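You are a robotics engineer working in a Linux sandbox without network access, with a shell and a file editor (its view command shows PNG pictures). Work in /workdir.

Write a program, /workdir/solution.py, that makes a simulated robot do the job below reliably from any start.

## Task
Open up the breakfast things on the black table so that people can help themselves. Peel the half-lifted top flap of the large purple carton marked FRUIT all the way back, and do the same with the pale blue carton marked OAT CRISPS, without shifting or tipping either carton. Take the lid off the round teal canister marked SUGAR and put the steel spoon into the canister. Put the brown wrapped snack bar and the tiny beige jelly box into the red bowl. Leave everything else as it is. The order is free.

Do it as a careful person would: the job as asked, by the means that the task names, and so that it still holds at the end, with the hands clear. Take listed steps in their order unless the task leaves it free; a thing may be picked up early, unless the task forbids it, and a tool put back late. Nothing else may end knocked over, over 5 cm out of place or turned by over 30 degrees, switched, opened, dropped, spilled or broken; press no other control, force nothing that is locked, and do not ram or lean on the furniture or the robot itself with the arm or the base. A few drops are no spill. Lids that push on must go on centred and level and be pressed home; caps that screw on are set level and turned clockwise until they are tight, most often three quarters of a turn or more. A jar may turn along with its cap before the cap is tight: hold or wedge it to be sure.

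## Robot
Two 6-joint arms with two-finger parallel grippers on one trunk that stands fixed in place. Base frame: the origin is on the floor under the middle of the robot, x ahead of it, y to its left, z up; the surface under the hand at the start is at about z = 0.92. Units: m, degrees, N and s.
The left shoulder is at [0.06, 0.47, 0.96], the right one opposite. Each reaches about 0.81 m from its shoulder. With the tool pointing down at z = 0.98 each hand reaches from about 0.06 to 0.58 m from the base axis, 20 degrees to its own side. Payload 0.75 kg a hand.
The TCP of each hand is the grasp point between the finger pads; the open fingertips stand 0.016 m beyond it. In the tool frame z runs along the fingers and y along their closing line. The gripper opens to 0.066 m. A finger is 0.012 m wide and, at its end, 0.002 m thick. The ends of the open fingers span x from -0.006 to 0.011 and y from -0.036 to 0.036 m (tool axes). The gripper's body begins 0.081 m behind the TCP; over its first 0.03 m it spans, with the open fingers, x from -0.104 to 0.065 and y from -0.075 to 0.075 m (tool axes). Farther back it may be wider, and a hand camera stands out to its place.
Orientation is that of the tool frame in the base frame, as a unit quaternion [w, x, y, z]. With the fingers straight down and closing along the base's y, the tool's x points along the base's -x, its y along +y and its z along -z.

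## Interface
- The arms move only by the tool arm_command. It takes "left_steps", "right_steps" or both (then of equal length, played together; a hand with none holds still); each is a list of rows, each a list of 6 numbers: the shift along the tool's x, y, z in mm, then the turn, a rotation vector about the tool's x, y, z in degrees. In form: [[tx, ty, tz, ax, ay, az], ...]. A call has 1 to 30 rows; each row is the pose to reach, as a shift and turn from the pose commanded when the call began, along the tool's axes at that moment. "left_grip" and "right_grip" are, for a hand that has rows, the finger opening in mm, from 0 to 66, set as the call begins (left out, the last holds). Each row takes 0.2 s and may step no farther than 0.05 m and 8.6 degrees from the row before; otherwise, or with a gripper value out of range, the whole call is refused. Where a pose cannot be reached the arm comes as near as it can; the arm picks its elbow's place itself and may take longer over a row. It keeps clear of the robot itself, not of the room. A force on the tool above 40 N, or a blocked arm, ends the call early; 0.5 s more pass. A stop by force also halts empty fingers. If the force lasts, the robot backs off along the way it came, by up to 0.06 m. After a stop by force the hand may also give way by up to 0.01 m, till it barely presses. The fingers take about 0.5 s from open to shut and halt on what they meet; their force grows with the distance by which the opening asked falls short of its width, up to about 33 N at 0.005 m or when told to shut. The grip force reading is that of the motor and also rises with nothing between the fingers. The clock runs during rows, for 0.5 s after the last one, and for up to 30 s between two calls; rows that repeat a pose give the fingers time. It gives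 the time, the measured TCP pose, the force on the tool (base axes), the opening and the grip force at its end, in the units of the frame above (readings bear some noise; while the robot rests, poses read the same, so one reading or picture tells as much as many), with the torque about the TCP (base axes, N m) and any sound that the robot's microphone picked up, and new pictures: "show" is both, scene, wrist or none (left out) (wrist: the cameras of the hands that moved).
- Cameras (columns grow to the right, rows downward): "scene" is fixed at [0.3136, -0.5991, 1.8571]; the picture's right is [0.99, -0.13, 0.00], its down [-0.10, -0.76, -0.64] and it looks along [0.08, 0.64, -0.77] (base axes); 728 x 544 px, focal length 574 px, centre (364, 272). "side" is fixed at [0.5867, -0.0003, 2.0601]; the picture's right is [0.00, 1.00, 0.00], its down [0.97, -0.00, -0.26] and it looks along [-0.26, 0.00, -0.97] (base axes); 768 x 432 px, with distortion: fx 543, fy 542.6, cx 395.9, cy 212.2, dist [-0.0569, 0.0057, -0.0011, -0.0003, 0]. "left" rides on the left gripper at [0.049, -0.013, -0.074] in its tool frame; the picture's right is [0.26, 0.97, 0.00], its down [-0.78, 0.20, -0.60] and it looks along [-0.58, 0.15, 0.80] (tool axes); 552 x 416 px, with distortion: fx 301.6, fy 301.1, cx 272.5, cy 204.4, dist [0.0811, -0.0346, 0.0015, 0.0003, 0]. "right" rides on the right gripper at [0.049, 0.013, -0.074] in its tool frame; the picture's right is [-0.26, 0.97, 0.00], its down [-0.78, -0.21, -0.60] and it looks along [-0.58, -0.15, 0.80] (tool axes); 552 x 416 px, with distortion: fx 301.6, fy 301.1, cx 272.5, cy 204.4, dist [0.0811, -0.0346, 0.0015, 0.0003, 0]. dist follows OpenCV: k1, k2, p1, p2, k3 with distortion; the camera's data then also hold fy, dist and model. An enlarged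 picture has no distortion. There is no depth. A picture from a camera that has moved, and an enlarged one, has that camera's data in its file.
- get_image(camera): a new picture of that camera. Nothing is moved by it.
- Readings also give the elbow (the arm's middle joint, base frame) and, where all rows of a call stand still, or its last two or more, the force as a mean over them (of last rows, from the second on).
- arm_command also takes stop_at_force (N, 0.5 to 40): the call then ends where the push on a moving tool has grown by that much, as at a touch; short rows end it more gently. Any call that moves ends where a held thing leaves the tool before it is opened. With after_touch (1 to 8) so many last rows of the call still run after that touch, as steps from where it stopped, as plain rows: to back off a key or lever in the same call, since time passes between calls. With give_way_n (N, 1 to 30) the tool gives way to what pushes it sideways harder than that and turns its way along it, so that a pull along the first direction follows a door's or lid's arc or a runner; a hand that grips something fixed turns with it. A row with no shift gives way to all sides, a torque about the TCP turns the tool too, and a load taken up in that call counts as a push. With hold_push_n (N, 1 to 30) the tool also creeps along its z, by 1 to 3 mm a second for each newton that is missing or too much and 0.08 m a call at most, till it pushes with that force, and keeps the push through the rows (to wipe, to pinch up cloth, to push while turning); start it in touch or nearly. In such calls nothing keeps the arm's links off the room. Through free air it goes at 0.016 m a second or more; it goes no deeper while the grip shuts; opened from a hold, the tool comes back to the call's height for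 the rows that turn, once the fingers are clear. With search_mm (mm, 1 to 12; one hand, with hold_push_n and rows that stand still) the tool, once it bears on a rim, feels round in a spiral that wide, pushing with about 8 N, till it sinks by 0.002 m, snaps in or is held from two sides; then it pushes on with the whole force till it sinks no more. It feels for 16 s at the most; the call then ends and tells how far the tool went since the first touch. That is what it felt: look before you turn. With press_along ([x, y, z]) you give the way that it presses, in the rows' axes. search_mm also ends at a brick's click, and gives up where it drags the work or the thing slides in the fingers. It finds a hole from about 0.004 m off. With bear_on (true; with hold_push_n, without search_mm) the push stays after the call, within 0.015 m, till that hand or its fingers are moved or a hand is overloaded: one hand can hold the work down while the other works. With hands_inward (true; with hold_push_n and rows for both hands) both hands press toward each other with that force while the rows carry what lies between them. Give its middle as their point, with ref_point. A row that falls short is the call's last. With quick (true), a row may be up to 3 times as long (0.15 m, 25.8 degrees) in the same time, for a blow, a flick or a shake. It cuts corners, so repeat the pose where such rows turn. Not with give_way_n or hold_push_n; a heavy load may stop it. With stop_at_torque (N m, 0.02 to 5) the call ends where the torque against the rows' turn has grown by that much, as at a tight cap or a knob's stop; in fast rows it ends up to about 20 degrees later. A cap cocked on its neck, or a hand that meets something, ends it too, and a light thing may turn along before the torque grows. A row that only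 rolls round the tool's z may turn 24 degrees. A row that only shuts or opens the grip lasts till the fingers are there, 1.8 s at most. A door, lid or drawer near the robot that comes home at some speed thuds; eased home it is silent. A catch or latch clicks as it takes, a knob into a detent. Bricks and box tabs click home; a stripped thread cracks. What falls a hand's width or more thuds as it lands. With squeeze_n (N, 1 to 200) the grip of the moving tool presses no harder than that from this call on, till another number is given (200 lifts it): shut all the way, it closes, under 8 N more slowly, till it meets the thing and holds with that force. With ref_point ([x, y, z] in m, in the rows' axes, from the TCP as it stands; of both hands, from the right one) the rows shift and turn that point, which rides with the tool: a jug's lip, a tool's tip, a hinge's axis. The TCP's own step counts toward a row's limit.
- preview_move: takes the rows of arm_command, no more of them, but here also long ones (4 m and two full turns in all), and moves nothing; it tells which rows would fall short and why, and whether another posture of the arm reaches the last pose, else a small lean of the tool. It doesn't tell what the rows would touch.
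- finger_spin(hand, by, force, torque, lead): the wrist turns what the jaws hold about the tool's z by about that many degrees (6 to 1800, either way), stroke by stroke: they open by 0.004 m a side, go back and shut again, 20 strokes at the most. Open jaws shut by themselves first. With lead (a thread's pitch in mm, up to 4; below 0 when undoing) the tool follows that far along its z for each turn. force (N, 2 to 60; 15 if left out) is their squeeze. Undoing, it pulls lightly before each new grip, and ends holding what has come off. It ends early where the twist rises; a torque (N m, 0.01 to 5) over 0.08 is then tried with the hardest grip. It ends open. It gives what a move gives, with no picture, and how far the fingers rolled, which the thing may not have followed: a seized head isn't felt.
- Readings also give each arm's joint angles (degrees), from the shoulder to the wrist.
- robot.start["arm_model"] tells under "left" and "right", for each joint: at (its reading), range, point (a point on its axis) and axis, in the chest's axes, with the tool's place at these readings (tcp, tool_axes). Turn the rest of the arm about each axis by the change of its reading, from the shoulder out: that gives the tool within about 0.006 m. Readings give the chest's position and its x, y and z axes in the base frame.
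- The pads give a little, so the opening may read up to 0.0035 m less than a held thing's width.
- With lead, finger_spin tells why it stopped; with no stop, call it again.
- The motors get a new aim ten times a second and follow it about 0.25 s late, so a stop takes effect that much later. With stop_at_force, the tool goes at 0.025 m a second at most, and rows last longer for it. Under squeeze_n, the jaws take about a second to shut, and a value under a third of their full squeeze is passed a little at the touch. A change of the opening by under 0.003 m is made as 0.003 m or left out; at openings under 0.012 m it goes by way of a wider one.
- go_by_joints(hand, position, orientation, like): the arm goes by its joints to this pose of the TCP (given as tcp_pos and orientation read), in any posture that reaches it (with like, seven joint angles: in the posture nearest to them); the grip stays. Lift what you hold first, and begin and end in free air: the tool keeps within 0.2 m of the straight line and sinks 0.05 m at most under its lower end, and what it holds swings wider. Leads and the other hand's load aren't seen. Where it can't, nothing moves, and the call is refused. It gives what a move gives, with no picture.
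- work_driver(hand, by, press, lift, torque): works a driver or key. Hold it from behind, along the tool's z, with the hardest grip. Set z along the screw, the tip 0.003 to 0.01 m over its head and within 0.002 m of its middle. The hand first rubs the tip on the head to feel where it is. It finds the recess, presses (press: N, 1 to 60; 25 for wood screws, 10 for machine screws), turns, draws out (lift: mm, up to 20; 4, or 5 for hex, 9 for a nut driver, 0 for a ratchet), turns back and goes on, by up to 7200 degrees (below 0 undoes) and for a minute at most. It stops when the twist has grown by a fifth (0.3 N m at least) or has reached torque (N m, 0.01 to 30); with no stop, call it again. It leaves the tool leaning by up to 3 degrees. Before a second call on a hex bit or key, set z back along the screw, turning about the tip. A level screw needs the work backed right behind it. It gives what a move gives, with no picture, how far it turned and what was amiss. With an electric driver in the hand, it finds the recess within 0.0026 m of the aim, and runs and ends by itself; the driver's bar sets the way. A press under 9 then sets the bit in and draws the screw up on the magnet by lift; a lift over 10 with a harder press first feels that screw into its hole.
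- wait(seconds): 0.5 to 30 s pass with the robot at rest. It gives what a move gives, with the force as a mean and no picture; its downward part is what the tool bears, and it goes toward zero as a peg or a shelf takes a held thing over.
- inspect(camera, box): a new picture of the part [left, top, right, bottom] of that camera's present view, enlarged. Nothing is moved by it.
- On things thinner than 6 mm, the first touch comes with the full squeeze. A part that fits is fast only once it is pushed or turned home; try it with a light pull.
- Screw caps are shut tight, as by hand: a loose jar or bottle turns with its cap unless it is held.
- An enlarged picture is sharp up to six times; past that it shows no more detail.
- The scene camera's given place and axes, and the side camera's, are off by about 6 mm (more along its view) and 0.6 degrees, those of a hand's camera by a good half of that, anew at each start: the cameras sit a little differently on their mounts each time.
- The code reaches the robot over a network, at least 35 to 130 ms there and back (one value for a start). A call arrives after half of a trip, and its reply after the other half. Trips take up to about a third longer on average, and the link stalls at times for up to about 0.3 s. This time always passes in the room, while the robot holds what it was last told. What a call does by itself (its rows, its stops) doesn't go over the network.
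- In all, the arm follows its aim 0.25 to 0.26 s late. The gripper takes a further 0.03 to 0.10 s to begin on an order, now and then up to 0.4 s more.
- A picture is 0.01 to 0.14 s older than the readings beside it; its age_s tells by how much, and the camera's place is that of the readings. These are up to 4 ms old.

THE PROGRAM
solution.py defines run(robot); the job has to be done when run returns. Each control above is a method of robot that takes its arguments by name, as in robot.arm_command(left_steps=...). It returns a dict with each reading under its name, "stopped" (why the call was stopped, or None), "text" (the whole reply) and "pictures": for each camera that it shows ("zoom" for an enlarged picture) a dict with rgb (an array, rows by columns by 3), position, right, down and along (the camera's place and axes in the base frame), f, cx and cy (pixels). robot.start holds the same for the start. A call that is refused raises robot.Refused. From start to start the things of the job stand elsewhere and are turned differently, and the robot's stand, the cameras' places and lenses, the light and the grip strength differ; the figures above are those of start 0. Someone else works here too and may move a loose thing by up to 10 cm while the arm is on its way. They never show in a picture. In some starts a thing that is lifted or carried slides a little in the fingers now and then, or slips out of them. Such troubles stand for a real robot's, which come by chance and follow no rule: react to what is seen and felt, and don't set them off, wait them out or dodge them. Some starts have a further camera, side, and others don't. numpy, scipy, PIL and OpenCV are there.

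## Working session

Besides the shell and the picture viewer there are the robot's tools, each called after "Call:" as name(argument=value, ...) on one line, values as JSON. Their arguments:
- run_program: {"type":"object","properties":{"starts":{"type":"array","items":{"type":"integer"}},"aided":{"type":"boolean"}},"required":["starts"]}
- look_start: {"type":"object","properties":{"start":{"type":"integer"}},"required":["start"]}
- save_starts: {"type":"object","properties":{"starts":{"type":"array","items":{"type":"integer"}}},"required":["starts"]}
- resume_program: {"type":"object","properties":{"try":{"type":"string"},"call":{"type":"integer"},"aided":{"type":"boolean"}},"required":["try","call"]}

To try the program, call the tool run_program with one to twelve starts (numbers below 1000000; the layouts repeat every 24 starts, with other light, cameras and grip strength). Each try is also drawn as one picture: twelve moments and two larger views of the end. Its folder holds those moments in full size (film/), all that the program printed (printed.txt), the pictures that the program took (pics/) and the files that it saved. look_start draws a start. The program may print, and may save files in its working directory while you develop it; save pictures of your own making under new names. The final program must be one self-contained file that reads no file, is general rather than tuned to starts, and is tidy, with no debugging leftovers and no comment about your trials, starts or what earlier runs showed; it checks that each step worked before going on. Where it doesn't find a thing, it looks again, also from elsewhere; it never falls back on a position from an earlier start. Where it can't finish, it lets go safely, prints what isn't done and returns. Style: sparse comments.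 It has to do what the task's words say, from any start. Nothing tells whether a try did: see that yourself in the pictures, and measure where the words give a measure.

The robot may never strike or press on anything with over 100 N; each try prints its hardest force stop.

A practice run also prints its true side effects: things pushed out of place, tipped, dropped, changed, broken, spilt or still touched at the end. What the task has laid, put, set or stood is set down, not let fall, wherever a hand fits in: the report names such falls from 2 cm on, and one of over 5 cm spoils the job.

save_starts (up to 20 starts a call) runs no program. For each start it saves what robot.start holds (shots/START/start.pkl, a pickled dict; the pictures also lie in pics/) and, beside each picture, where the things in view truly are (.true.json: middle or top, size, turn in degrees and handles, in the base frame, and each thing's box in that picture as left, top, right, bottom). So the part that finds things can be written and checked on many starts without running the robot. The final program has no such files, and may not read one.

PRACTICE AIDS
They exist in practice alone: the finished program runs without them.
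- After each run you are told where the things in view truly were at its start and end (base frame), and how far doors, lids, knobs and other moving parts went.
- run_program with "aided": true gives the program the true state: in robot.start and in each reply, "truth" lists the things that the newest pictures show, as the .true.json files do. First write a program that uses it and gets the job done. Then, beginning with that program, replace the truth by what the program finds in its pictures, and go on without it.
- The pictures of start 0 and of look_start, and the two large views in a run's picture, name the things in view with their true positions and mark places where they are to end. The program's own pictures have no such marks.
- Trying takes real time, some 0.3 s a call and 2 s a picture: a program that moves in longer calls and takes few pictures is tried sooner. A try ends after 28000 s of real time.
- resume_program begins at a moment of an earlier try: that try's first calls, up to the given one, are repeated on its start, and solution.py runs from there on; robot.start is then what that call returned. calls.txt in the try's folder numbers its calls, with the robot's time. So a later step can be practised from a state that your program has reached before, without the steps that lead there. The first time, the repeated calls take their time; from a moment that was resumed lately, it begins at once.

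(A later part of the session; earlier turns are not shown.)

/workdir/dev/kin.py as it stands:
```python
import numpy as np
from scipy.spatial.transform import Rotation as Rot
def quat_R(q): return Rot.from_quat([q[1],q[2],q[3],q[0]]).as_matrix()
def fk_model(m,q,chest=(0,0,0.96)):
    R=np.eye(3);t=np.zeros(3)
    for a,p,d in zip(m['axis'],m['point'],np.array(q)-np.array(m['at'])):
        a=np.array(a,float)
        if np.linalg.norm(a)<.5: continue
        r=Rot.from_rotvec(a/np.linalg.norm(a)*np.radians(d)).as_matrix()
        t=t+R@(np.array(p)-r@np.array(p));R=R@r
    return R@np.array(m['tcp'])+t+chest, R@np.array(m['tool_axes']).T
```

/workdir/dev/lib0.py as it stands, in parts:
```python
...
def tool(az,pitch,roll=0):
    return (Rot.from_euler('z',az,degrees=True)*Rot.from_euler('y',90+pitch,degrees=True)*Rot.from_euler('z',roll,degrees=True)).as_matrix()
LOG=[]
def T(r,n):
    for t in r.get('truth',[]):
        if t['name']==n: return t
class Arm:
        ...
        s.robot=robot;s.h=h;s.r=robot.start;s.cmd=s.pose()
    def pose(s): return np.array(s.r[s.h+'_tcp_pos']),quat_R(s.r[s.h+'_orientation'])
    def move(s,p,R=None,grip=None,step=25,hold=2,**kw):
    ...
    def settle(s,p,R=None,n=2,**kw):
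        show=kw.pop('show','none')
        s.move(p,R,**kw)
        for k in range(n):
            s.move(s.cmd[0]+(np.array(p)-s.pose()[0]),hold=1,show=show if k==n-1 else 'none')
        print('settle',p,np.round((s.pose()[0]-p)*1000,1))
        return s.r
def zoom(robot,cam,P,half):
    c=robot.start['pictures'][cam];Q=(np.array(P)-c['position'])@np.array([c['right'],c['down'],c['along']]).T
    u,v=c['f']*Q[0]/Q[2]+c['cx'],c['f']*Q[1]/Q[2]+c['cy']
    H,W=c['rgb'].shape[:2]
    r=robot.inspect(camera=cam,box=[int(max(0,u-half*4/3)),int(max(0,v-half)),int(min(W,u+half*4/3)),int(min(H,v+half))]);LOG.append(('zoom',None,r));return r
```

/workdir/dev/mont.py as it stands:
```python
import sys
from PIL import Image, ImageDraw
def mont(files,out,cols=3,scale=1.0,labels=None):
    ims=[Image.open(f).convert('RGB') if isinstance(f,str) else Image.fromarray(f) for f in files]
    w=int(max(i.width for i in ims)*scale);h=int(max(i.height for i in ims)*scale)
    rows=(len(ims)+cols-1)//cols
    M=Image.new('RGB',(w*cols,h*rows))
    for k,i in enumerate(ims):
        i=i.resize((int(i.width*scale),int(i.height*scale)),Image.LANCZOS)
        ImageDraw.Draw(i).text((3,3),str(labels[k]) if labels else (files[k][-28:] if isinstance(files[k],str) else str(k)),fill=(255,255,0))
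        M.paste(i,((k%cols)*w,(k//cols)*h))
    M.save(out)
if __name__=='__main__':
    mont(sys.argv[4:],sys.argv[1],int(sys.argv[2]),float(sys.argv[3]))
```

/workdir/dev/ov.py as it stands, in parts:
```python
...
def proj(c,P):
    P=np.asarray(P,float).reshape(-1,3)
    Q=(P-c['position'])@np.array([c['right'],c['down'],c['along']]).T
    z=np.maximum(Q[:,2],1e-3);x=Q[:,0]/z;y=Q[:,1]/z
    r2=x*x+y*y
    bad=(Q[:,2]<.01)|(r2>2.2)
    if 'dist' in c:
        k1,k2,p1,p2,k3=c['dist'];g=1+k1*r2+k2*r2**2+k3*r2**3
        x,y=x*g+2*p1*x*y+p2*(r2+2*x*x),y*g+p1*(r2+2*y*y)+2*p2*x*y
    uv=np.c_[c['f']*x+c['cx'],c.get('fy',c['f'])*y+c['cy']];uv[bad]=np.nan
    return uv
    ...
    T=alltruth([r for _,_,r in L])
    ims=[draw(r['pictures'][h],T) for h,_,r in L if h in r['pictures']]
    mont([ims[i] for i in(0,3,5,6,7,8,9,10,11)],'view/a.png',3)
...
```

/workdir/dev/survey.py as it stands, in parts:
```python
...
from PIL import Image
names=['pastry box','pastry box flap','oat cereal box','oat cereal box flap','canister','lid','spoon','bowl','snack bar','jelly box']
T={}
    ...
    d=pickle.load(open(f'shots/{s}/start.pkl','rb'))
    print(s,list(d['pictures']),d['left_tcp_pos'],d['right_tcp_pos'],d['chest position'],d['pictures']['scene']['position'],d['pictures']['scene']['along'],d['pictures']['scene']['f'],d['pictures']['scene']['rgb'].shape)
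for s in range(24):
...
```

View /workdir/view/a.png

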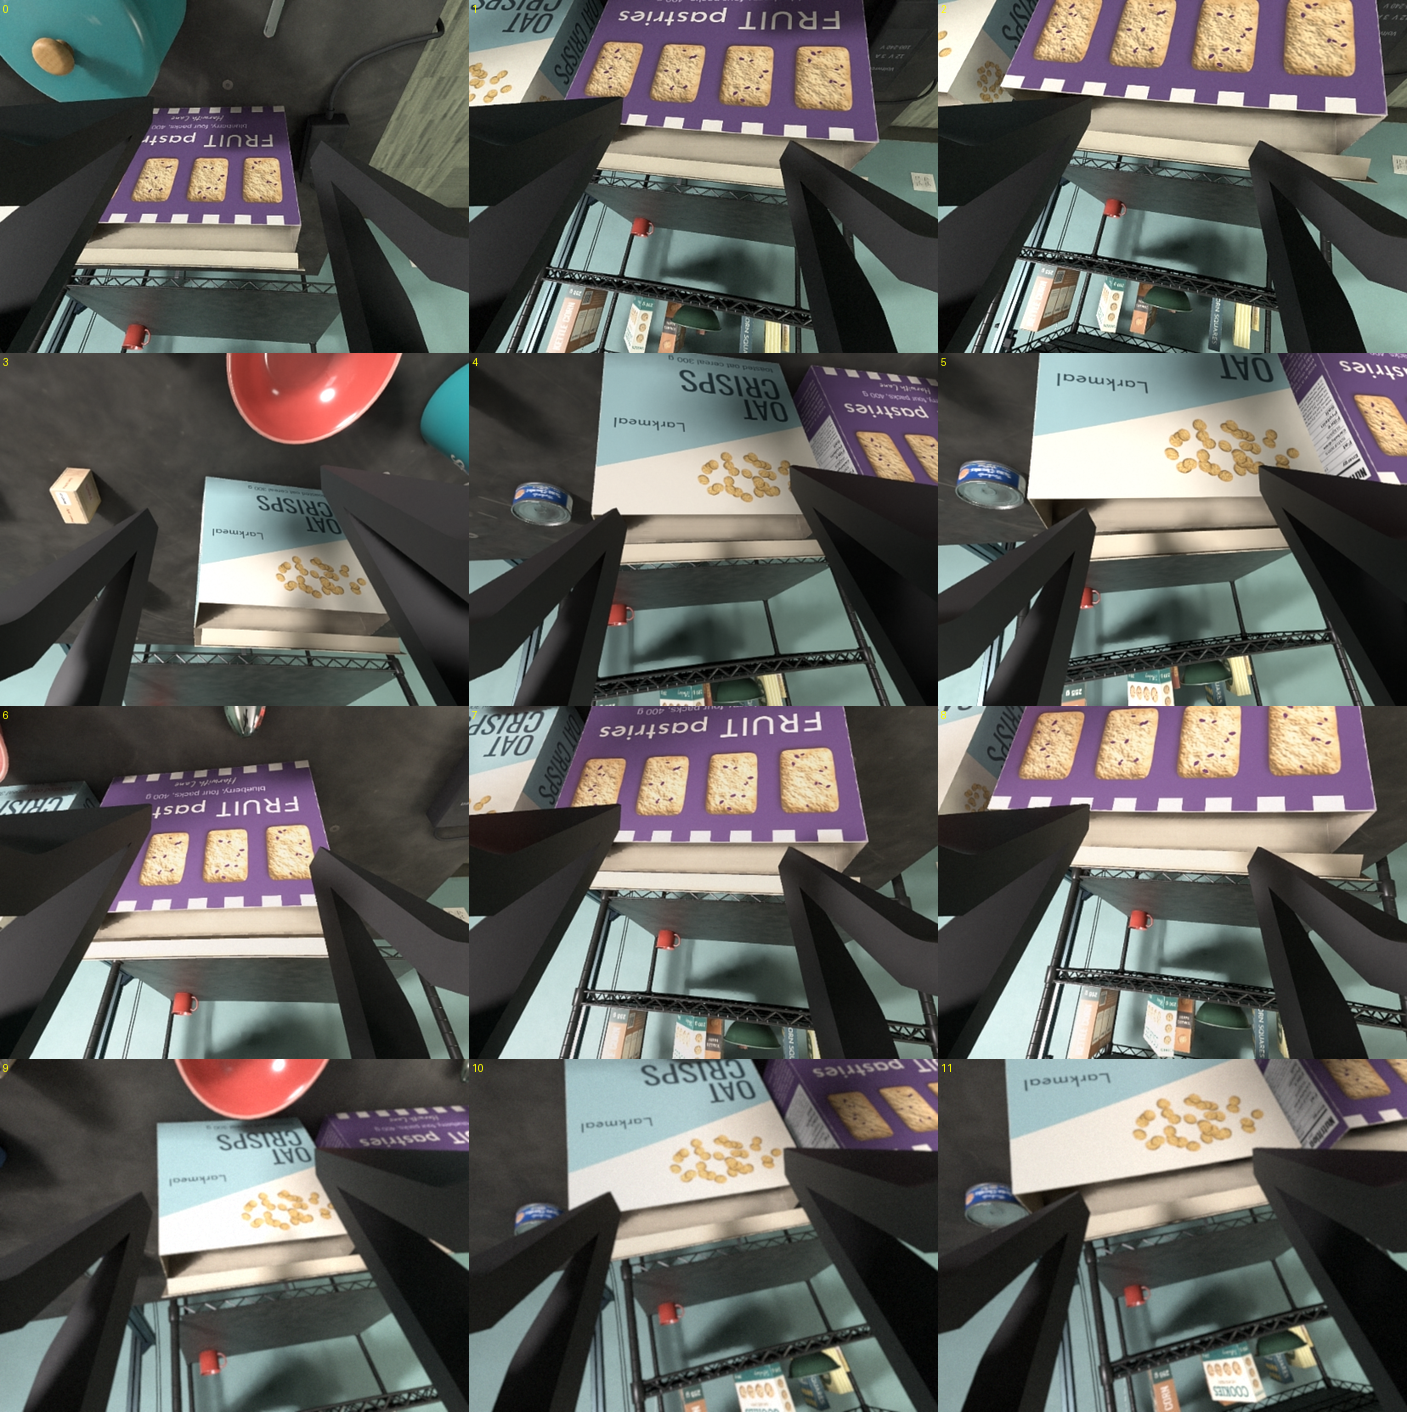

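```bash
cd /workdir; cat > dev/pnp.py <<'E'
# dev: true wrist-camera pose from the carton fronts (SIFT against a rectified texture)
import sys; sys.path.insert(0,'dev')
from ov import *
from scipy.optimize import least_squares
from scipy.ndimage import map_coordinates
DIM={'left':(.235,.053,.191,.027),'right':(.186,.049,.198,.024)}
FL={'left':'pastry box flap','right':'oat cereal box flap'}
def corr(c,d,tcp):
    R=Rot.from_rotvec(d[:3]).as_matrix();o=dict(c)
    o['position']=tcp+R@(c['position']-tcp)+d[3:]
    for k in('right','down','along'): o[k]=R@c[k]
    return o
def face(h,piv,a,b):
    L,W,Hh,_=DIM[h]
    return np.stack([np.full(np.shape(a),piv[0]-W),piv[1]+(.5-a)*L,.92+(1-b)*Hh],-1)
def edgefit(c,h,piv,tcp,d0,rng=(12,8,5,3,2,2)):
    t=np.linspace(.03,.97,40);z=0*t
    E=[(t,z,1e-3,0),(t,z+1,1e-3,0),(z,t,0,1e-3),(z+1,t,0,1e-3)]
    P=np.vstack([face(h,piv,a,b) for a,b,_,_ in E]);P2=np.vstack([face(h,piv,a+da,b+db) for a,b,da,db in E])
    im=cv2.GaussianBlur(np.sqrt(c['rgb'].astype(np.float32)),(0,0),.8);d=d0.copy()
    for R_ in rng:
        cc=corr(c,d,tcp);uv=proj(cc,P);tg=proj(cc,P2)-uv;n=tg[:,::-1]*[1,-1]/np.linalg.norm(tg,axis=1)[:,None]
        s=np.arange(-R_-.25,R_+.3,.25);q=uv[:,None]+n[:,None]*s[None,:,None]
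        v=np.stack([map_coordinates(im[...,k],[q[...,1],q[...,0]],order=1,cval=np.nan) for k in range(3)],-1)
        g=np.linalg.norm(v[:,2:]-v[:,:-2],axis=-1);ok=np.isfinite(g).all(1);g=np.nan_to_num(g);k=g.argmax(1);ok&=g.max(1)>.5
        tgt=uv+n*s[1:-1][k][:,None]
        f=lambda x:np.r_[((proj(corr(c,x,tcp),P[ok])-tgt[ok])*n[ok]).sum(1),x[:3]/.1,x[3:]/.02]
        d=least_squares(f,d,loss='cauchy',f_scale=R_/4,x_scale=.01).x
    return d,np.median(abs(f(d)))
def rect(c,h,piv,s=2000):
    L,W,Hh,_=DIM[h];a,b=np.meshgrid((np.arange(int(L*s))+.5)/int(L*s),(np.arange(int(Hh*s))+.5)/int(Hh*s))
    uv=proj(c,face(h,piv,a,b)).reshape(a.shape+(2,)).astype(np.float32)
    return cv2.remap(c['rgb'],uv[...,0],uv[...,1],cv2.INTER_CUBIC)
sift=cv2.SIFT_create(contrastThreshold=.02)
def feats(im): return sift.detectAndCompute(cv2.cvtColor(im,cv2.COLOR_RGB2GRAY),None)
def solve(c,h,piv,tcp,tex,d=None):
    d=np.zeros(6) if d is None else d;k0,f0=tex['k']
    for it in range(3):
        cc=corr(c,d,tcp);im=rect(cc,h,piv);k1,f1=feats(im)
        if f1 is None or len(k1)<8: return None
        m=[a for a,b in cv2.BFMatcher().knnMatch(f1,f0,k=2) if a.distance<.8*b.distance]
        p1=np.array([k1[a.queryIdx].pt for a in m]);p0=np.array([k0[a.trainIdx].pt for a in m])
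        if len(m)<10: return None
        ok=np.linalg.norm(p1-p0,axis=1)<(90 if it==0 else 8)
        if ok.sum()<10: return None
        Hm,inl=cv2.findHomography(p0[ok],p1[ok],cv2.RANSAC,2.5);inl=inl.ravel()>0
        p0,p1=p0[ok][inl],p1[ok][inl];sz=np.array(im.shape[1::-1])
        P=face(h,piv,*((p0+.5)/sz).T);uv=proj(cc,face(h,piv,*((p1+.5)/sz).T))
        d=least_squares(lambda x:np.r_[(proj(corr(c,x,tcp),P)-uv).ravel(),x[:3]/.2,x[3:]/.03],d,loss='soft_l1',f_scale=.5,x_scale=.01).x
    return d,len(P)
def load(f,hh):
    L=pickle.load(open(f,'rb'));piv=np.array([t for t in L[0][2]['truth'] if t['name']==FL[hh]][0]['pivot'])
    return piv,[(r['pictures'][h],np.array(r[h+'_tcp_pos']),r) for h,_,r in L if h in r['pictures'] and h==hh]
E
cat > dev/t.py <<'E'
import sys; sys.path.insert(0,'dev')
from pnp import *
out=[]
for h,s,i,inits in(('left',0,1,None),('right',0,1,None)):
    piv,V=load(f'runs/005_start{s}/log.pkl',h);c,tcp,_=V[i]
    rs=np.random.default_rng(0)
    res=[edgefit(c,h,piv,tcp,np.r_[rs.normal(0,.035,3),rs.normal(0,.003,3)]) for k in range(25)]
    res.sort(key=lambda a:a[1]);d=res[0][0];print([(np.round(np.degrees(a[:3]),1),np.round(a[3:]*1000,1),round(b,2)) for a,b in res[:3]])
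    im=rect(corr(c,d,tcp),h,piv);out+=[im];np.save(f'dev/tex_{h}.npy',im)
mont(out,'view/a.png',2)
E
python3 dev/t.py
```

```text
[(array([-1.6, -0.7,  1.8]), array([-0.4, -3.9,  1.5]), np.float64(0.22)), (array([-1.6, -0.7,  1.8]), array([-0.5, -4. ,  1.6]), np.float64(0.23)), (array([-1.7, -0.6,  1.8]), array([-0.4, -3.8,  1.5]), np.float64(0.23))]
[(array([-2.1,  4.9,  0.2]), array([15.3, -9.8,  2.9]), np.float64(0.22)), (array([  0.4,   3.6, -12.1]), array([ 3.4, 25.5, 11.6]), np.float64(0.23)), (array([-0.1,  3.2,  4.3]), array([ 1.9, -7.5, -8.2]), np.float64(0.23))]
```

View /workdir/view/a.png

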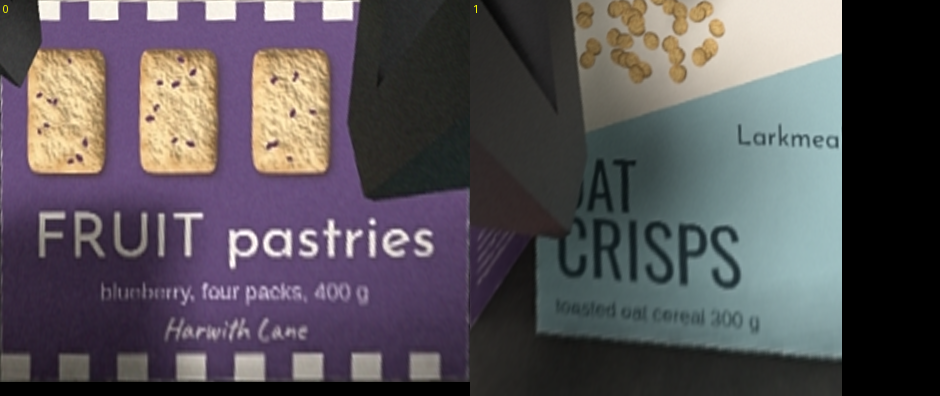

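```bash
cd /workdir; cat > dev/t.py <<'E'
import sys; sys.path.insert(0,'dev')
from pnp import *
h='right';piv,V=load(f'runs/005_start0/log.pkl',h);c,tcp,_=V[0]
P=face(h,piv,np.array([1.,1.]),np.array([1.,0.]));uv=np.array([[204/.85,(477-353)/.85],[198/.85,(603-353)/.85]])
d0=least_squares(lambda x:np.r_[(proj(corr(c,x,tcp),P)-uv).ravel(),x[:3]/.05,x[3:]/.005],np.zeros(6),x_scale=.01).x
c,tcp,_=V[1]
d,e=edgefit(c,h,piv,tcp,d0,(6,5,3,2,2));print(np.degrees(d0[:3]),d0[3:],np.degrees(d[:3]),d[3:],e)
im=rect(corr(c,d,tcp),h,piv);np.save(f'dev/tex_{h}.npy',im)
mont([im],'view/a.png',1,.8)
np.set_printoptions(precision=1,suppress=True,linewidth=150)
for s in(0,7,21):
  for h in('left','right'):
    tex={'k':feats(np.load(f'dev/tex_{h}.npy'))};piv,V=load(f'runs/005_start{s}/log.pkl',h);d=None
    print(s,h)
    for i,(c,tcp,r) in enumerate(V):
        o=solve(c,h,piv,tcp,tex,d)
        if o and o[1]>24 and (s==0 or i in(0,1,3,4,6,12,13,14,15,17,18)): d=o[0];print('  ',i,o[1],np.degrees(d[:3]),d[3:]*1000)
E
python3 dev/t.py
```

```text
[0.54804534 3.17255296 0.67073875] [-0.00231175  0.00100115 -0.00760982] [-0.11046115  3.15983737  4.25767661] [ 0.00187499 -0.00755733 -0.00819446] 0.23231495061221902
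0 left
   0 660 [-1.3 -0.8  2. ] [-0.1 -3.8  1.1]
   1 1410 [-1.6 -0.7  1.8] [-0.4 -3.9  1.5]
   2 669 [-1.9 -0.5  1.5] [-0.8 -3.4  2. ]
   3 503 [-2.  -0.4  1.3] [-0.9 -3.3  2. ]
   4 454 [-2.  -0.4  1.4] [-1.1 -3.2  1.9]
   5 475 [-2.  -0.5  1.3] [-1.1 -3.3  2.2]
   6 623 [-2.  -0.4  1.4] [-1.  -3.5  2. ]
   7 486 [-2.  -0.5  1.3] [-1.2 -3.2  2. ]
   8 501 [-1.9 -0.6  1.4] [-1.  -3.2  2.2]
   9 458 [-2.  -0.4  1.4] [-1.  -3.5  2.1]
   10 243 [-2.2 -0.3  1. ] [-1.3 -3.2  2.2]
   11 466 [-2.  -0.5  1.3] [-1.  -3.4  2. ]
   12 445 [-1.9 -1.   1.1] [-0.6 -3.8  1.6]
   13 416 [-1.9 -0.1  1.5] [-1.1 -2.9  2. ]
   14 306 [-2.  -0.1  1.3] [-1.6 -3.3  1.7]
   15 551 [-1.8 -0.8  1.5] [-0.2 -3.2  2.5]
   16 264 [-2.4 -0.3  0.7] [-1.9 -3.5  2.2]
   17 632 [-1.5 -0.6  1.9] [-0.8 -3.4  1.7]
   18 413 [-1.6 -0.2  1.8] [-0.9 -2.4  2. ]
0 right
   0 212 [-0.2  3.4  4.7] [ 0.8 -8.4 -8.9]
   1 479 [-0.1  3.2  4.3] [ 1.9 -7.6 -8.2]
   2 236 [-0.7  2.8  4. ] [  3.   -7.5 -10.4]
   3 157 [-0.7  2.9  3.6] [  4.2  -6.9 -10.7]
   4 123 [-0.5  3.4  2.7] [  3.6  -7.6 -10.9]
   5 150 [-0.8  2.9  3.6] [  4.3  -6.6 -10.7]
   6 196 [-0.6  3.2  3. ] [  3.5  -7.6 -11. ]
   7 168 [-0.8  2.9  3.6] [  4.1  -6.7 -10.5]
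   8 123 [-0.4  3.1  3. ] [  2.9  -6.8 -10.8]
   9 165 [-0.8  2.9  3.6] [  4.1  -6.2 -10.9]
   10 102 [-1.   3.4  2. ] [  5.6  -8.4 -12.6]
   11 167 [-0.8  2.9  3.6] [  4.   -6.7 -10.7]
   12 161 [-0.9  2.9  3.8] [  4.3  -7.  -11.1]
   13 113 [0.4 1.7 3.5] [ 2.4 -6.8 -6.9]
   14 112 [0.1 2.2 3.2] [ 3.6 -8.  -8.2]
   15 141 [-0.2  2.5  3.3] [ 2.2 -5.5 -8.9]
   16 63 [-0.7  3.   0.8] [  5.5  -9.3 -10.9]
   17 66 [1.4 2.4 3.1] [-1.  -4.5 -6.5]
   18 36 [1.9 1.4 2.8] [ 0.2 -1.8 -5. ]
7 left
   0 296 [ 1.5 -0.7 -0.4] [ 0.  -2.8 -1.4]
   1 498 [ 1.6 -0.8 -0.5] [ 0.7 -2.8 -0.2]
   3 438 [ 1.8 -0.9 -0.3] [ 0.3 -2.9 -0.5]
   4 351 [ 1.9 -1.  -0.6] [ 0.3 -2.9 -0. ]
   6 552 [ 1.9 -1.  -0.6] [ 0.7 -2.9 -0.1]
   12 434 [ 1.7 -0.9 -0.4] [-0.3 -2.6 -0. ]
   13 363 [ 1.7 -1.1 -0.5] [ 0.2 -2.3 -1.5]
   14 310 [ 1.7 -1.1 -0.5] [-0.2 -2.3 -1.2]
   15 516 [ 1.8 -0.9 -0.6] [ 1.  -2.7 -0.4]
   17 342 [ 1.6 -0.9 -0.9] [ 0.5 -1.7 -0.8]
   18 173 [ 1.6 -0.9 -0.9] [-0.  -1.1 -1.7]
7 right
   1 37 [ 5.4  3.4 -2.5] [ 0.6 -1.2  3.2]
   3 88 [ 6.4  3.3 -2.5] [ 1.1 -2.7  2.5]
   4 125 [ 6.5  3.5 -3.3] [ 1.4 -3.3  2.5]
   6 108 [ 6.3  3.6 -2.8] [ 1.3 -2.7  2.2]
   12 93 [ 6.3  2.8 -2.1] [ 1.4 -4.7 -1.3]
   13 67 [ 6.3  3.5 -2.8] [ 0.9 -2.4  5.8]
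   14 48 [ 6.3  3.4 -2.9] [ 0.2 -0.8  2. ]
   15 83 [ 6.5  3.2 -2.4] [ 1.2 -5.2  1.9]
   17 26 [ 5.8  3.  -3.6] [2.  2.8 4.8]
21 left
   0 234 [ 1.2 -3.2 -2. ] [-2.3 -7.   1.2]
   1 384 [ 1.6 -3.4 -2. ] [-2.6 -7.1  3. ]
   3 407 [ 2.2 -3.6 -2. ] [-4.2 -7.4  4.2]
   4 544 [ 2.2 -3.6 -2.4] [-3.7 -8.1  4.6]
   6 563 [ 2.1 -3.6 -2.3] [-3.8 -8.3  4.6]
   12 393 [ 2.2 -3.2 -2.2] [-3.8 -8.4  5. ]
   13 384 [ 2.1 -3.8 -1.8] [-3.9 -6.7  3.1]
   14 266 [ 2.2 -3.5 -2. ] [-4.6 -6.7  3.7]
   15 521 [ 2.2 -3.6 -2.1] [-2.8 -7.9  5.3]
   17 276 [ 2.  -3.5 -2.3] [-2.3 -5.9  2.3]
   18 159 [ 2.5 -3.7 -2.2] [-2.  -3.1  1.7]
21 right
   0 144 [-2.6  3.  -0.6] [-0.4 -6.1 -8.1]
   1 140 [-1.4  1.8 -0.7] [-0.6 -4.5 -1.4]
   3 83 [-1.3  1.9 -0.8] [-0.3 -4.1 -3.9]
   4 72 [-1.4  1.8 -0.7] [ 0.2 -3.5 -2.5]
   6 115 [-1.4  1.7 -0.8] [ 0.8 -4.2 -2.4]
   12 67 [-1.2  2.1 -0.7] [-2.2 -5.6 -6.4]
   13 117 [-1.5  1.8 -0.2] [-1.3 -4.2 -3.6]
   14 118 [-1.4  1.8 -0.5] [-1.9 -4.8 -3.7]
   15 92 [-1.5  1.8 -0.5] [ 0.5 -4.  -3. ]
   17 166 [-1.4  2.  -0.2] [-0.7 -1.9 -0.2]
   18 76 [-1.   2.1  0.4] [-1.7 -1.1 -0.6]
```

View /workdir/view/a.png

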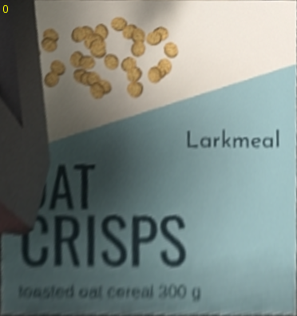

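```bash
cd /workdir
cat > dev/ik.py <<'E'
import numpy as np
from scipy.spatial.transform import Rotation as Rot
UPPER, FORE, HAND = .3059, .300, .1998
def rot(axis, a):
    c, s = np.cos(a), np.sin(a)
    i, j = (axis+1) % 3, (axis+2) % 3
    R = np.eye(3); R[i, i] = R[j, j] = c; R[i, j] = -s; R[j, i] = s
    return R
def fk(S, q):
    W = rot(2, q[0]); A = W @ rot(1, q[1]); B = W @ rot(1, q[1]+q[2])
    R = B @ rot(2, q[3]) @ rot(1, q[4]) @ rot(2, q[5])
    e = S + UPPER*A[:, 2]; w = e + FORE*B[:, 2]
    return w + HAND*R[:, 2], R, e, w
def ik(S, p, R, near=None):
    v = p - HAND*R[:, 2] - S; d = np.linalg.norm(v)
    if d > UPPER+FORE: return None
    q0 = np.arctan2(v[1], v[0])
    q2 = np.arccos((d*d-UPPER**2-FORE**2)/(2*UPPER*FORE))
    q1 = np.arctan2(np.hypot(*v[:2]), v[2]) - np.arctan2(FORE*np.sin(q2), UPPER+FORE*np.cos(q2))
    M = (rot(2, q0) @ rot(1, q1+q2)).T @ R
    return np.array([q0, q1, q2, np.arctan2(M[1, 2], M[0, 2]), np.arccos(M[2, 2]), np.arctan2(M[2, 1], -M[2, 0])])
E
cat > dev/t.py <<'E'
import sys,pickle; sys.path.insert(0,'dev')
from ik import *
from kin import quat_R
np.set_printoptions(precision=2,suppress=True,linewidth=170)
for s in (0,7,21):
  L=pickle.load(open(f'runs/005_start{s}/log.pkl','rb'))
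  for hh,sg in(('left',1),('right',-1)):
    S=np.array([.06,.47*sg,.96]);prev=None;D=[];E=[]
    for h,c,r in L:
        if h!=hh: continue
        qm=np.degrees(ik(S,np.array(r[h+'_tcp_pos']),quat_R(r[h+'_orientation'])));qc=np.degrees(ik(S,*c));j=np.delete(r[h+'_joint angles'],2)
        if prev is not None:
            D.append(qc-prev);E.append(qm-qc)
            if s==0 and hh=='left' and len(D)<13: print(qc-prev,qm-qc)
        prev=qc
        if s==0 and len(D) in(14,15): print(hh,'ik',qm,'read',j)
    D=np.array(D);E=np.array(E)
    print(s,hh,'up',np.array([E[D[:,k]>2,k].mean() for k in range(6)]),'down',np.array([E[D[:,k]<-2,k].mean() for k in range(6)]),'sd',np.array([E[D[:,k]>2,k].std() for k in range(6)]))
for s in range(0,24,4):
    d=pickle.load(open(f'shots/{s}/start.pkl','rb'))
    for h in('left','right'):
        c=d['pictures'][h];R=quat_R(d[h+'_orientation']);print(s,h,R.T@(c['position']-d[h+'_tcp_pos'])*1000,R.T@c['along'],c['f'],c['cx'],c['cy'],c['rgb'].shape)
E
python3 dev/t.py
```

```text
[ -9.93  16.56 -13.73  -0.22   7.24  -4.92] [-0.14 -0.13  0.3   0.48 -0.01 -0.  ]
[ -1.33  -0.04   1.89   2.33 -11.58  -1.16] [ 0.03 -0.08 -0.35  0.11  0.62  0.43]
[ -2.55   1.29   1.35   3.43 -12.1   -2.96] [-0.03 -0.16 -0.37  0.17  0.6   0.21]
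[ 2.09  1.64 -0.21  0.2  -6.54  1.52] [-0.29 -0.07  0.06  0.18  0.76  0.01]
[ 0.   -1.34  7.56  0.35 -6.16 -0.95] [-0.33  1.18 -0.38  0.33  0.67  0.19]
[ 0.    1.34 -7.56 -0.35  6.16  0.95] [-0.27 -0.08  0.37  0.53  0.31 -0.14]
[-2.73 -5.05  6.22  1.66 -0.76 -2.95] [-0.27  1.67 -0.3   0.34  0.54  0.08]
[ 2.73  5.05 -6.22 -1.66  0.76  2.95] [-0.51 -0.2   0.65  0.65  0.09 -0.17]
[ 4.06 -3.21  4.01 -2.39 -1.26  4.03] [-0.39  1.71 -0.42  0.36  0.61 -0.  ]
[-4.06  3.21 -4.01  2.39  1.26 -4.03] [-0.09 -0.09  0.42  0.25  0.2   0.28]
[ -1.02  -6.22  11.97   4.14 -15.15  -3.52] [-0.16  1.58 -0.27  0.21  0.56  0.29]
[  1.02   6.22 -11.97  -4.14  15.15   3.52] [-0.32 -0.38  0.89  0.36 -0.47  0.  ]
left ik [-29.01  16.61  59.49  -3.32  71.     6.35] read [29.   5.4 70.7  3.3 71.  -6.4]
left ik [-33.48  16.6   59.42   8.44  71.6   16.21] read [ 33.5   5.4  70.6  -8.5  71.6 -16.3]
0 left up [-0.31 -0.26 -0.33  0.2  -0.14 -0.16] down [-0.14  1.46  0.56  0.4   0.56  0.15] sd [0.17 0.13 0.11 0.16 0.25 0.2 ]AttributeError: 'NoneType' object has no attribute 'degrees'

The above exception was the direct cause of the following exception:

Traceback (most recent call last):
  File "/workdir/dev/t.py", line 11, in <module>
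    qm=np.degrees(ik(S,np.array(r[h+'_tcp_pos']),quat_R(r[h+'_orientation'])));qc=np.degrees(ik(S,*c));j=np.delete(r[h+'_joint angles'],2)
                                                                                  ~~~~~~~~~~^^^^^^^^^^
TypeError: loop of ufunc does not support argument 0 of type NoneType which has no callable degrees method
```

```bash
cd /workdir; python3 - <<'E'
s=open('dev/t.py').read()
s=s.replace("        qm=np","        if ik(S,*c) is None or ik(S,np.array(r[h+'_tcp_pos']),quat_R(r[h+'_orientation'])) is None: prev=None;continue\n        qm=np").replace("if s==0 and hh=='left' and len(D)<13","if 0").replace("if s==0 and len(D) in(14,15)","if s==0 and len(D)==15 and hh=='right'")
open('dev/t.py','w').write(s)
E
python3 dev/t.py
```

```text
0 left up [-0.31 -0.26 -0.33  0.2  -0.14 -0.16] down [-0.14  1.46  0.56  0.4   0.56  0.15] sd [0.17 0.13 0.11 0.16 0.25 0.2 ]
0 right up [  nan   nan  0.37  8.71 -1.     nan] down [-11.85   9.01    nan    nan   2.75 -28.17] sd [ nan  nan 2.51 6.73 1.17  nan]
7 left up [ 9.67   nan -2.35 -0.54 -0.42 24.02] down [  nan  8.61   nan -9.89  4.24 22.04] sd [2.6   nan 1.88 0.   0.4  3.44]
7 right up [ 0.07  0.04 -0.64 -0.48  0.08 -0.17] down [ 0.29  1.82  0.39 -0.25  0.59  0.29] sd [0.11 0.09 0.21 0.1  0.14 0.17]
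21 left up [-0.27  0.12 -0.53  0.16  0.12 -0.21] down [-0.14  1.81  0.04  0.61  0.48  0.19] sd [0.13 0.26 0.27 0.27 0.43 0.22]
21 right up [   nan    nan  -2.39   9.04  -0.52 -22.08] down [ -9.45   8.03    nan   0.54   4.68 -22.35] sd [ nan  nan 2.05 2.53 0.49 0.  ]
0 left [ 48.45 -12.9  -74.11] [-0.58  0.15  0.8 ] 301.6 272.5 204.4 (416, 552, 3)
0 right [ 48.6   13.46 -73.64] [-0.58 -0.15  0.8 ] 301.6 272.5 204.4 (416, 552, 3)
4 left [ 48.74 -12.9  -73.91] [-0.58  0.15  0.8 ] 301.6 272.5 204.4 (416, 552, 3)
4 right [ 49.17  12.6  -73.71] [-0.58 -0.15  0.8 ] 301.6 272.5 204.4 (416, 552, 3)
8 left [ 48.22 -12.76 -73.74] [-0.58  0.15  0.8 ] 301.6 272.5 204.4 (416, 552, 3)
8 right [ 47.97  13.65 -73.69] [-0.58 -0.15  0.8 ] 301.6 272.5 204.4 (416, 552, 3)
12 left [ 48.74 -13.05 -73.98] [-0.57  0.15  0.8 ] 301.6 272.5 204.4 (416, 552, 3)
12 right [ 48.44  12.35 -73.89] [-0.58 -0.15  0.8 ] 301.6 272.5 204.4 (416, 552, 3)
16 left [ 48.7  -12.5  -74.31] [-0.58  0.15  0.8 ] 301.6 272.5 204.4 (416, 552, 3)
16 right [ 49.44  12.35 -73.53] [-0.58 -0.15  0.8 ] 301.6 272.5 204.4 (416, 552, 3)
20 left [ 48.64 -13.   -74.01] [-0.58  0.15  0.8 ] 301.6 272.5 204.4 (416, 552, 3)
20 right [ 47.89  12.66 -73.79] [-0.58 -0.15  0.8 ] 301.6 272.5 204.4 (416, 552, 3)/workdir/dev/t.py:19: RuntimeWarning: Mean of empty slice.
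  print(s,hh,'up',np.array([E[D[:,k]>2,k].mean() for k in range(6)]),'down',np.array([E[D[:,k]<-2,k].mean() for k in range(6)]),'sd',np.array([E[D[:,k]>2,k].std() for k in range(6)]))
numpy/_core/_methods.py:144: RuntimeWarning: invalid value encountered in scalar divide
  ret = ret.dtype.type(ret / rcount)
numpy/_core/_methods.py:222: RuntimeWarning: Degrees of freedom <= 0 for slice
  ret = _var(a, axis=axis, dtype=dtype, out=out, ddof=ddof,
numpy/_core/_methods.py:180: RuntimeWarning: invalid value encountered in divide
  arrmean = um.true_divide(arrmean, div, out=arrmean,
numpy/_core/_methods.py:214: RuntimeWarning: invalid value encountered in scalar divide
  ret = ret.dtype.type(ret / rcount)
```

```bash
cd /workdir
cat > dev/e3.py <<'E'
def run(robot):
    LOG.append(('start',None,robot.start))
    A=Arm(robot,'left');c=robot.start['pictures']['scene']
    p=np.array([.40,.62,1.2]);ray=p-[.08,0,0]-c['position'];ray/=np.linalg.norm(ray)
    A.move([.35,.55,1.2],tool(10,45))
    z=np.array([1,0,0.]);z-=ray*(z@ray);z/=np.linalg.norm(z)
    R=np.c_[np.cross(ray,z),ray,z]
    A.settle(p,R);zoom(robot,'scene',p-z*.1,75)
    R2=R@Rot.from_euler('z',-90,degrees=True).as_matrix()
    A.settle(p,R2);zoom(robot,'scene',p-z*.1,75)
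    A.move(A.cmd[0],grip=0,hold=4);zoom(robot,'scene',p-z*.1,75)
    A.move(A.cmd[0],grip=66,hold=4)
    A.move([.3,.62,1.16],tool(30,90),show='wrist')
    r=robot.inspect(camera='left',box=[140,90,440,260]);LOG.append(('zoom',None,r))
    pickle.dump(LOG,open('log.pkl','wb'))
E
cat dev/lib0.py dev/e3.py > solution.py
```

```text
(no output)
```

Call:
run_program(starts=[2])

```text
start 2: the program ran to its end; ended at 21 s after 14 calls; force stops 0; side effects: pastry box flap was not taken as far as it goes; oat box flap was not taken as far as it goes; picture: runs/006_start2/film.png
truly, at the start (base frame, m): pastry box flap middle [0.552, 0.214, 1.13], turned to 39.6 degrees (shut 0.0, open 170.0); oat cereal box flap middle [0.552, -0.036, 1.135], turned to 39.8 degrees (shut 0.0, open 170.0); canister middle [0.434, 0.149, 0.987], turned -89.0 degrees; spoon middle [0.444, 0.359, 0.929], turned -91.0 degrees; snack bar middle [0.345, -0.193, 0.931], turned 74.0 degrees; bowl middle [0.376, -0.009, 0.946], turned 172.0 degrees; jelly box middle [0.566, -0.304, 0.945], turned 17.0 degrees; raisin box middle [0.347, -0.688, 0.987], turned 0.0 degrees; can of soup middle [0.478, -0.69, 0.975], turned -70.0 degrees; sponge middle [0.57, -0.395, 0.936]; lid middle [0.434, 0.149, 1.063], turned -89.0 degrees; shortbread box middle [0.583, -0.575, 0.957], turned -87.0 degrees; pastry pack middle [0.561, 0.268, 0.994], turned -90.0 degrees; camera power brick middle [0.595, 0.485, 0.935], turned -90.0 degrees; rice cake box middle [0.365, -0.816, 1.005], turned -96.0 degrees; pastry box middle [0.55, 0.214, 1.015], turned -90.0 degrees
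truly, at the end (base frame, m): pastry box flap middle [0.552, 0.214, 1.13], turned to 39.6 degrees (shut 0.0, open 170.0); oat cereal box flap middle [0.552, -0.036, 1.135], turned to 39.8 degrees (shut 0.0, open 170.0); canister middle [0.434, 0.149, 0.987], turned -89.0 degrees; spoon middle [0.444, 0.359, 0.929], turned -91.0 degrees; snack bar middle [0.345, -0.193, 0.931], turned 74.0 degrees; bowl middle [0.376, -0.009, 0.946], turned 172.0 degrees; jelly box middle [0.566, -0.304, 0.945], turned 17.0 degrees; raisin box middle [0.347, -0.688, 0.987], turned 0.0 degrees; can of soup middle [0.478, -0.69, 0.975], turned -70.0 degrees; sponge middle [0.57, -0.395, 0.936]; shortbread box middle [0.583, -0.575, 0.957], turned -87.0 degrees; rice cake box middle [0.365, -0.816, 1.005], turned -96.0 degrees; camera power brick middle [0.595, 0.485, 0.935], turned -90.0 degrees; right table drawer middle [0.425, -0.48, 0.781], slid to 0.0 (shut 0.0, open 0.33); camera mains cord middle [0.416, 0.574, 0.761]
truly, parts that move: pastry box flap turns from 0 (shut) to 170 (open) degrees: 39.6 at the start, 39.6 to 39.6 on the way, 39.6 at the end; oat cereal box flap turns from 0 (shut) to 170 (open) degrees: 39.8 at the start, 39.8 to 39.8 on the way, 39.8 at the end; right table drawer slides from 0 (shut) to 330 (open) mm: 0 at the start, 0 to 0 on the way, 0 at the end
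settle [0.4  0.62 1.2 ] [-0.7  0.1 -0.1]
settle [0.4  0.62 1.2 ] [-0.4  0.3 -0.7]
```

```bash
cd /workdir; cat > dev/t.py <<'E'
import sys; sys.path.insert(0,'dev')
from ov import *
from kin import quat_R
L=pickle.load(open('runs/006_start2/log.pkl','rb'))
ims=[];last=None;k=0
for h,_,r in L:
    if h=='left': last=r
    if h=='zoom':
        c=r['pictures']['zoom'];c=dict(c);c['rgb']=(255*(c['rgb']/255.)**.6).astype(np.uint8)
        p=np.array(last['left_tcp_pos']);R=quat_R(last['left_orientation'])
        if k<3:
            a,b=np.meshgrid(np.linspace(.04,-.28,801),np.linspace(-.14,.1,601) if k==0 else np.linspace(-.1,.1,501))
            P=p+a[...,None]*R[:,2]+b[...,None]*R[:,0 if k==0 else 1]
            uv=proj(c,P).reshape(a.shape+(2,)).astype(np.float32);im=cv2.remap(c['rgb'],uv[...,0],uv[...,1],cv2.INTER_CUBIC)
            for x in range(0,801,50):
                for y in range(0,im.shape[0],50): cv2.circle(im,(x,y),1,(255,0,0),-1)
                cv2.putText(im,str(int(40-x*.4)),(x,25),0,.4,(255,255,0))
            for y in range(0,im.shape[0],50): cv2.putText(im,str(int(y*.4-(140 if k==0 else 100))),(0,y),0,.4,(255,255,0))
        else:
            im=c['rgb'].copy()
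            for sy in(-1,1):
                for z in(.016,0):
                  for x in(-.006,.006):
                    uv=proj(c,p+R@[x,sy*.033,z])[0];cv2.circle(im,tuple(np.int32(uv)),3,(255,0,0) if z else (0,255,0),-1)
        ims.append(im);k+=1
mont(ims,'view/a.png',2)
E
python3 dev/t.py
```

```text
(no output)
```

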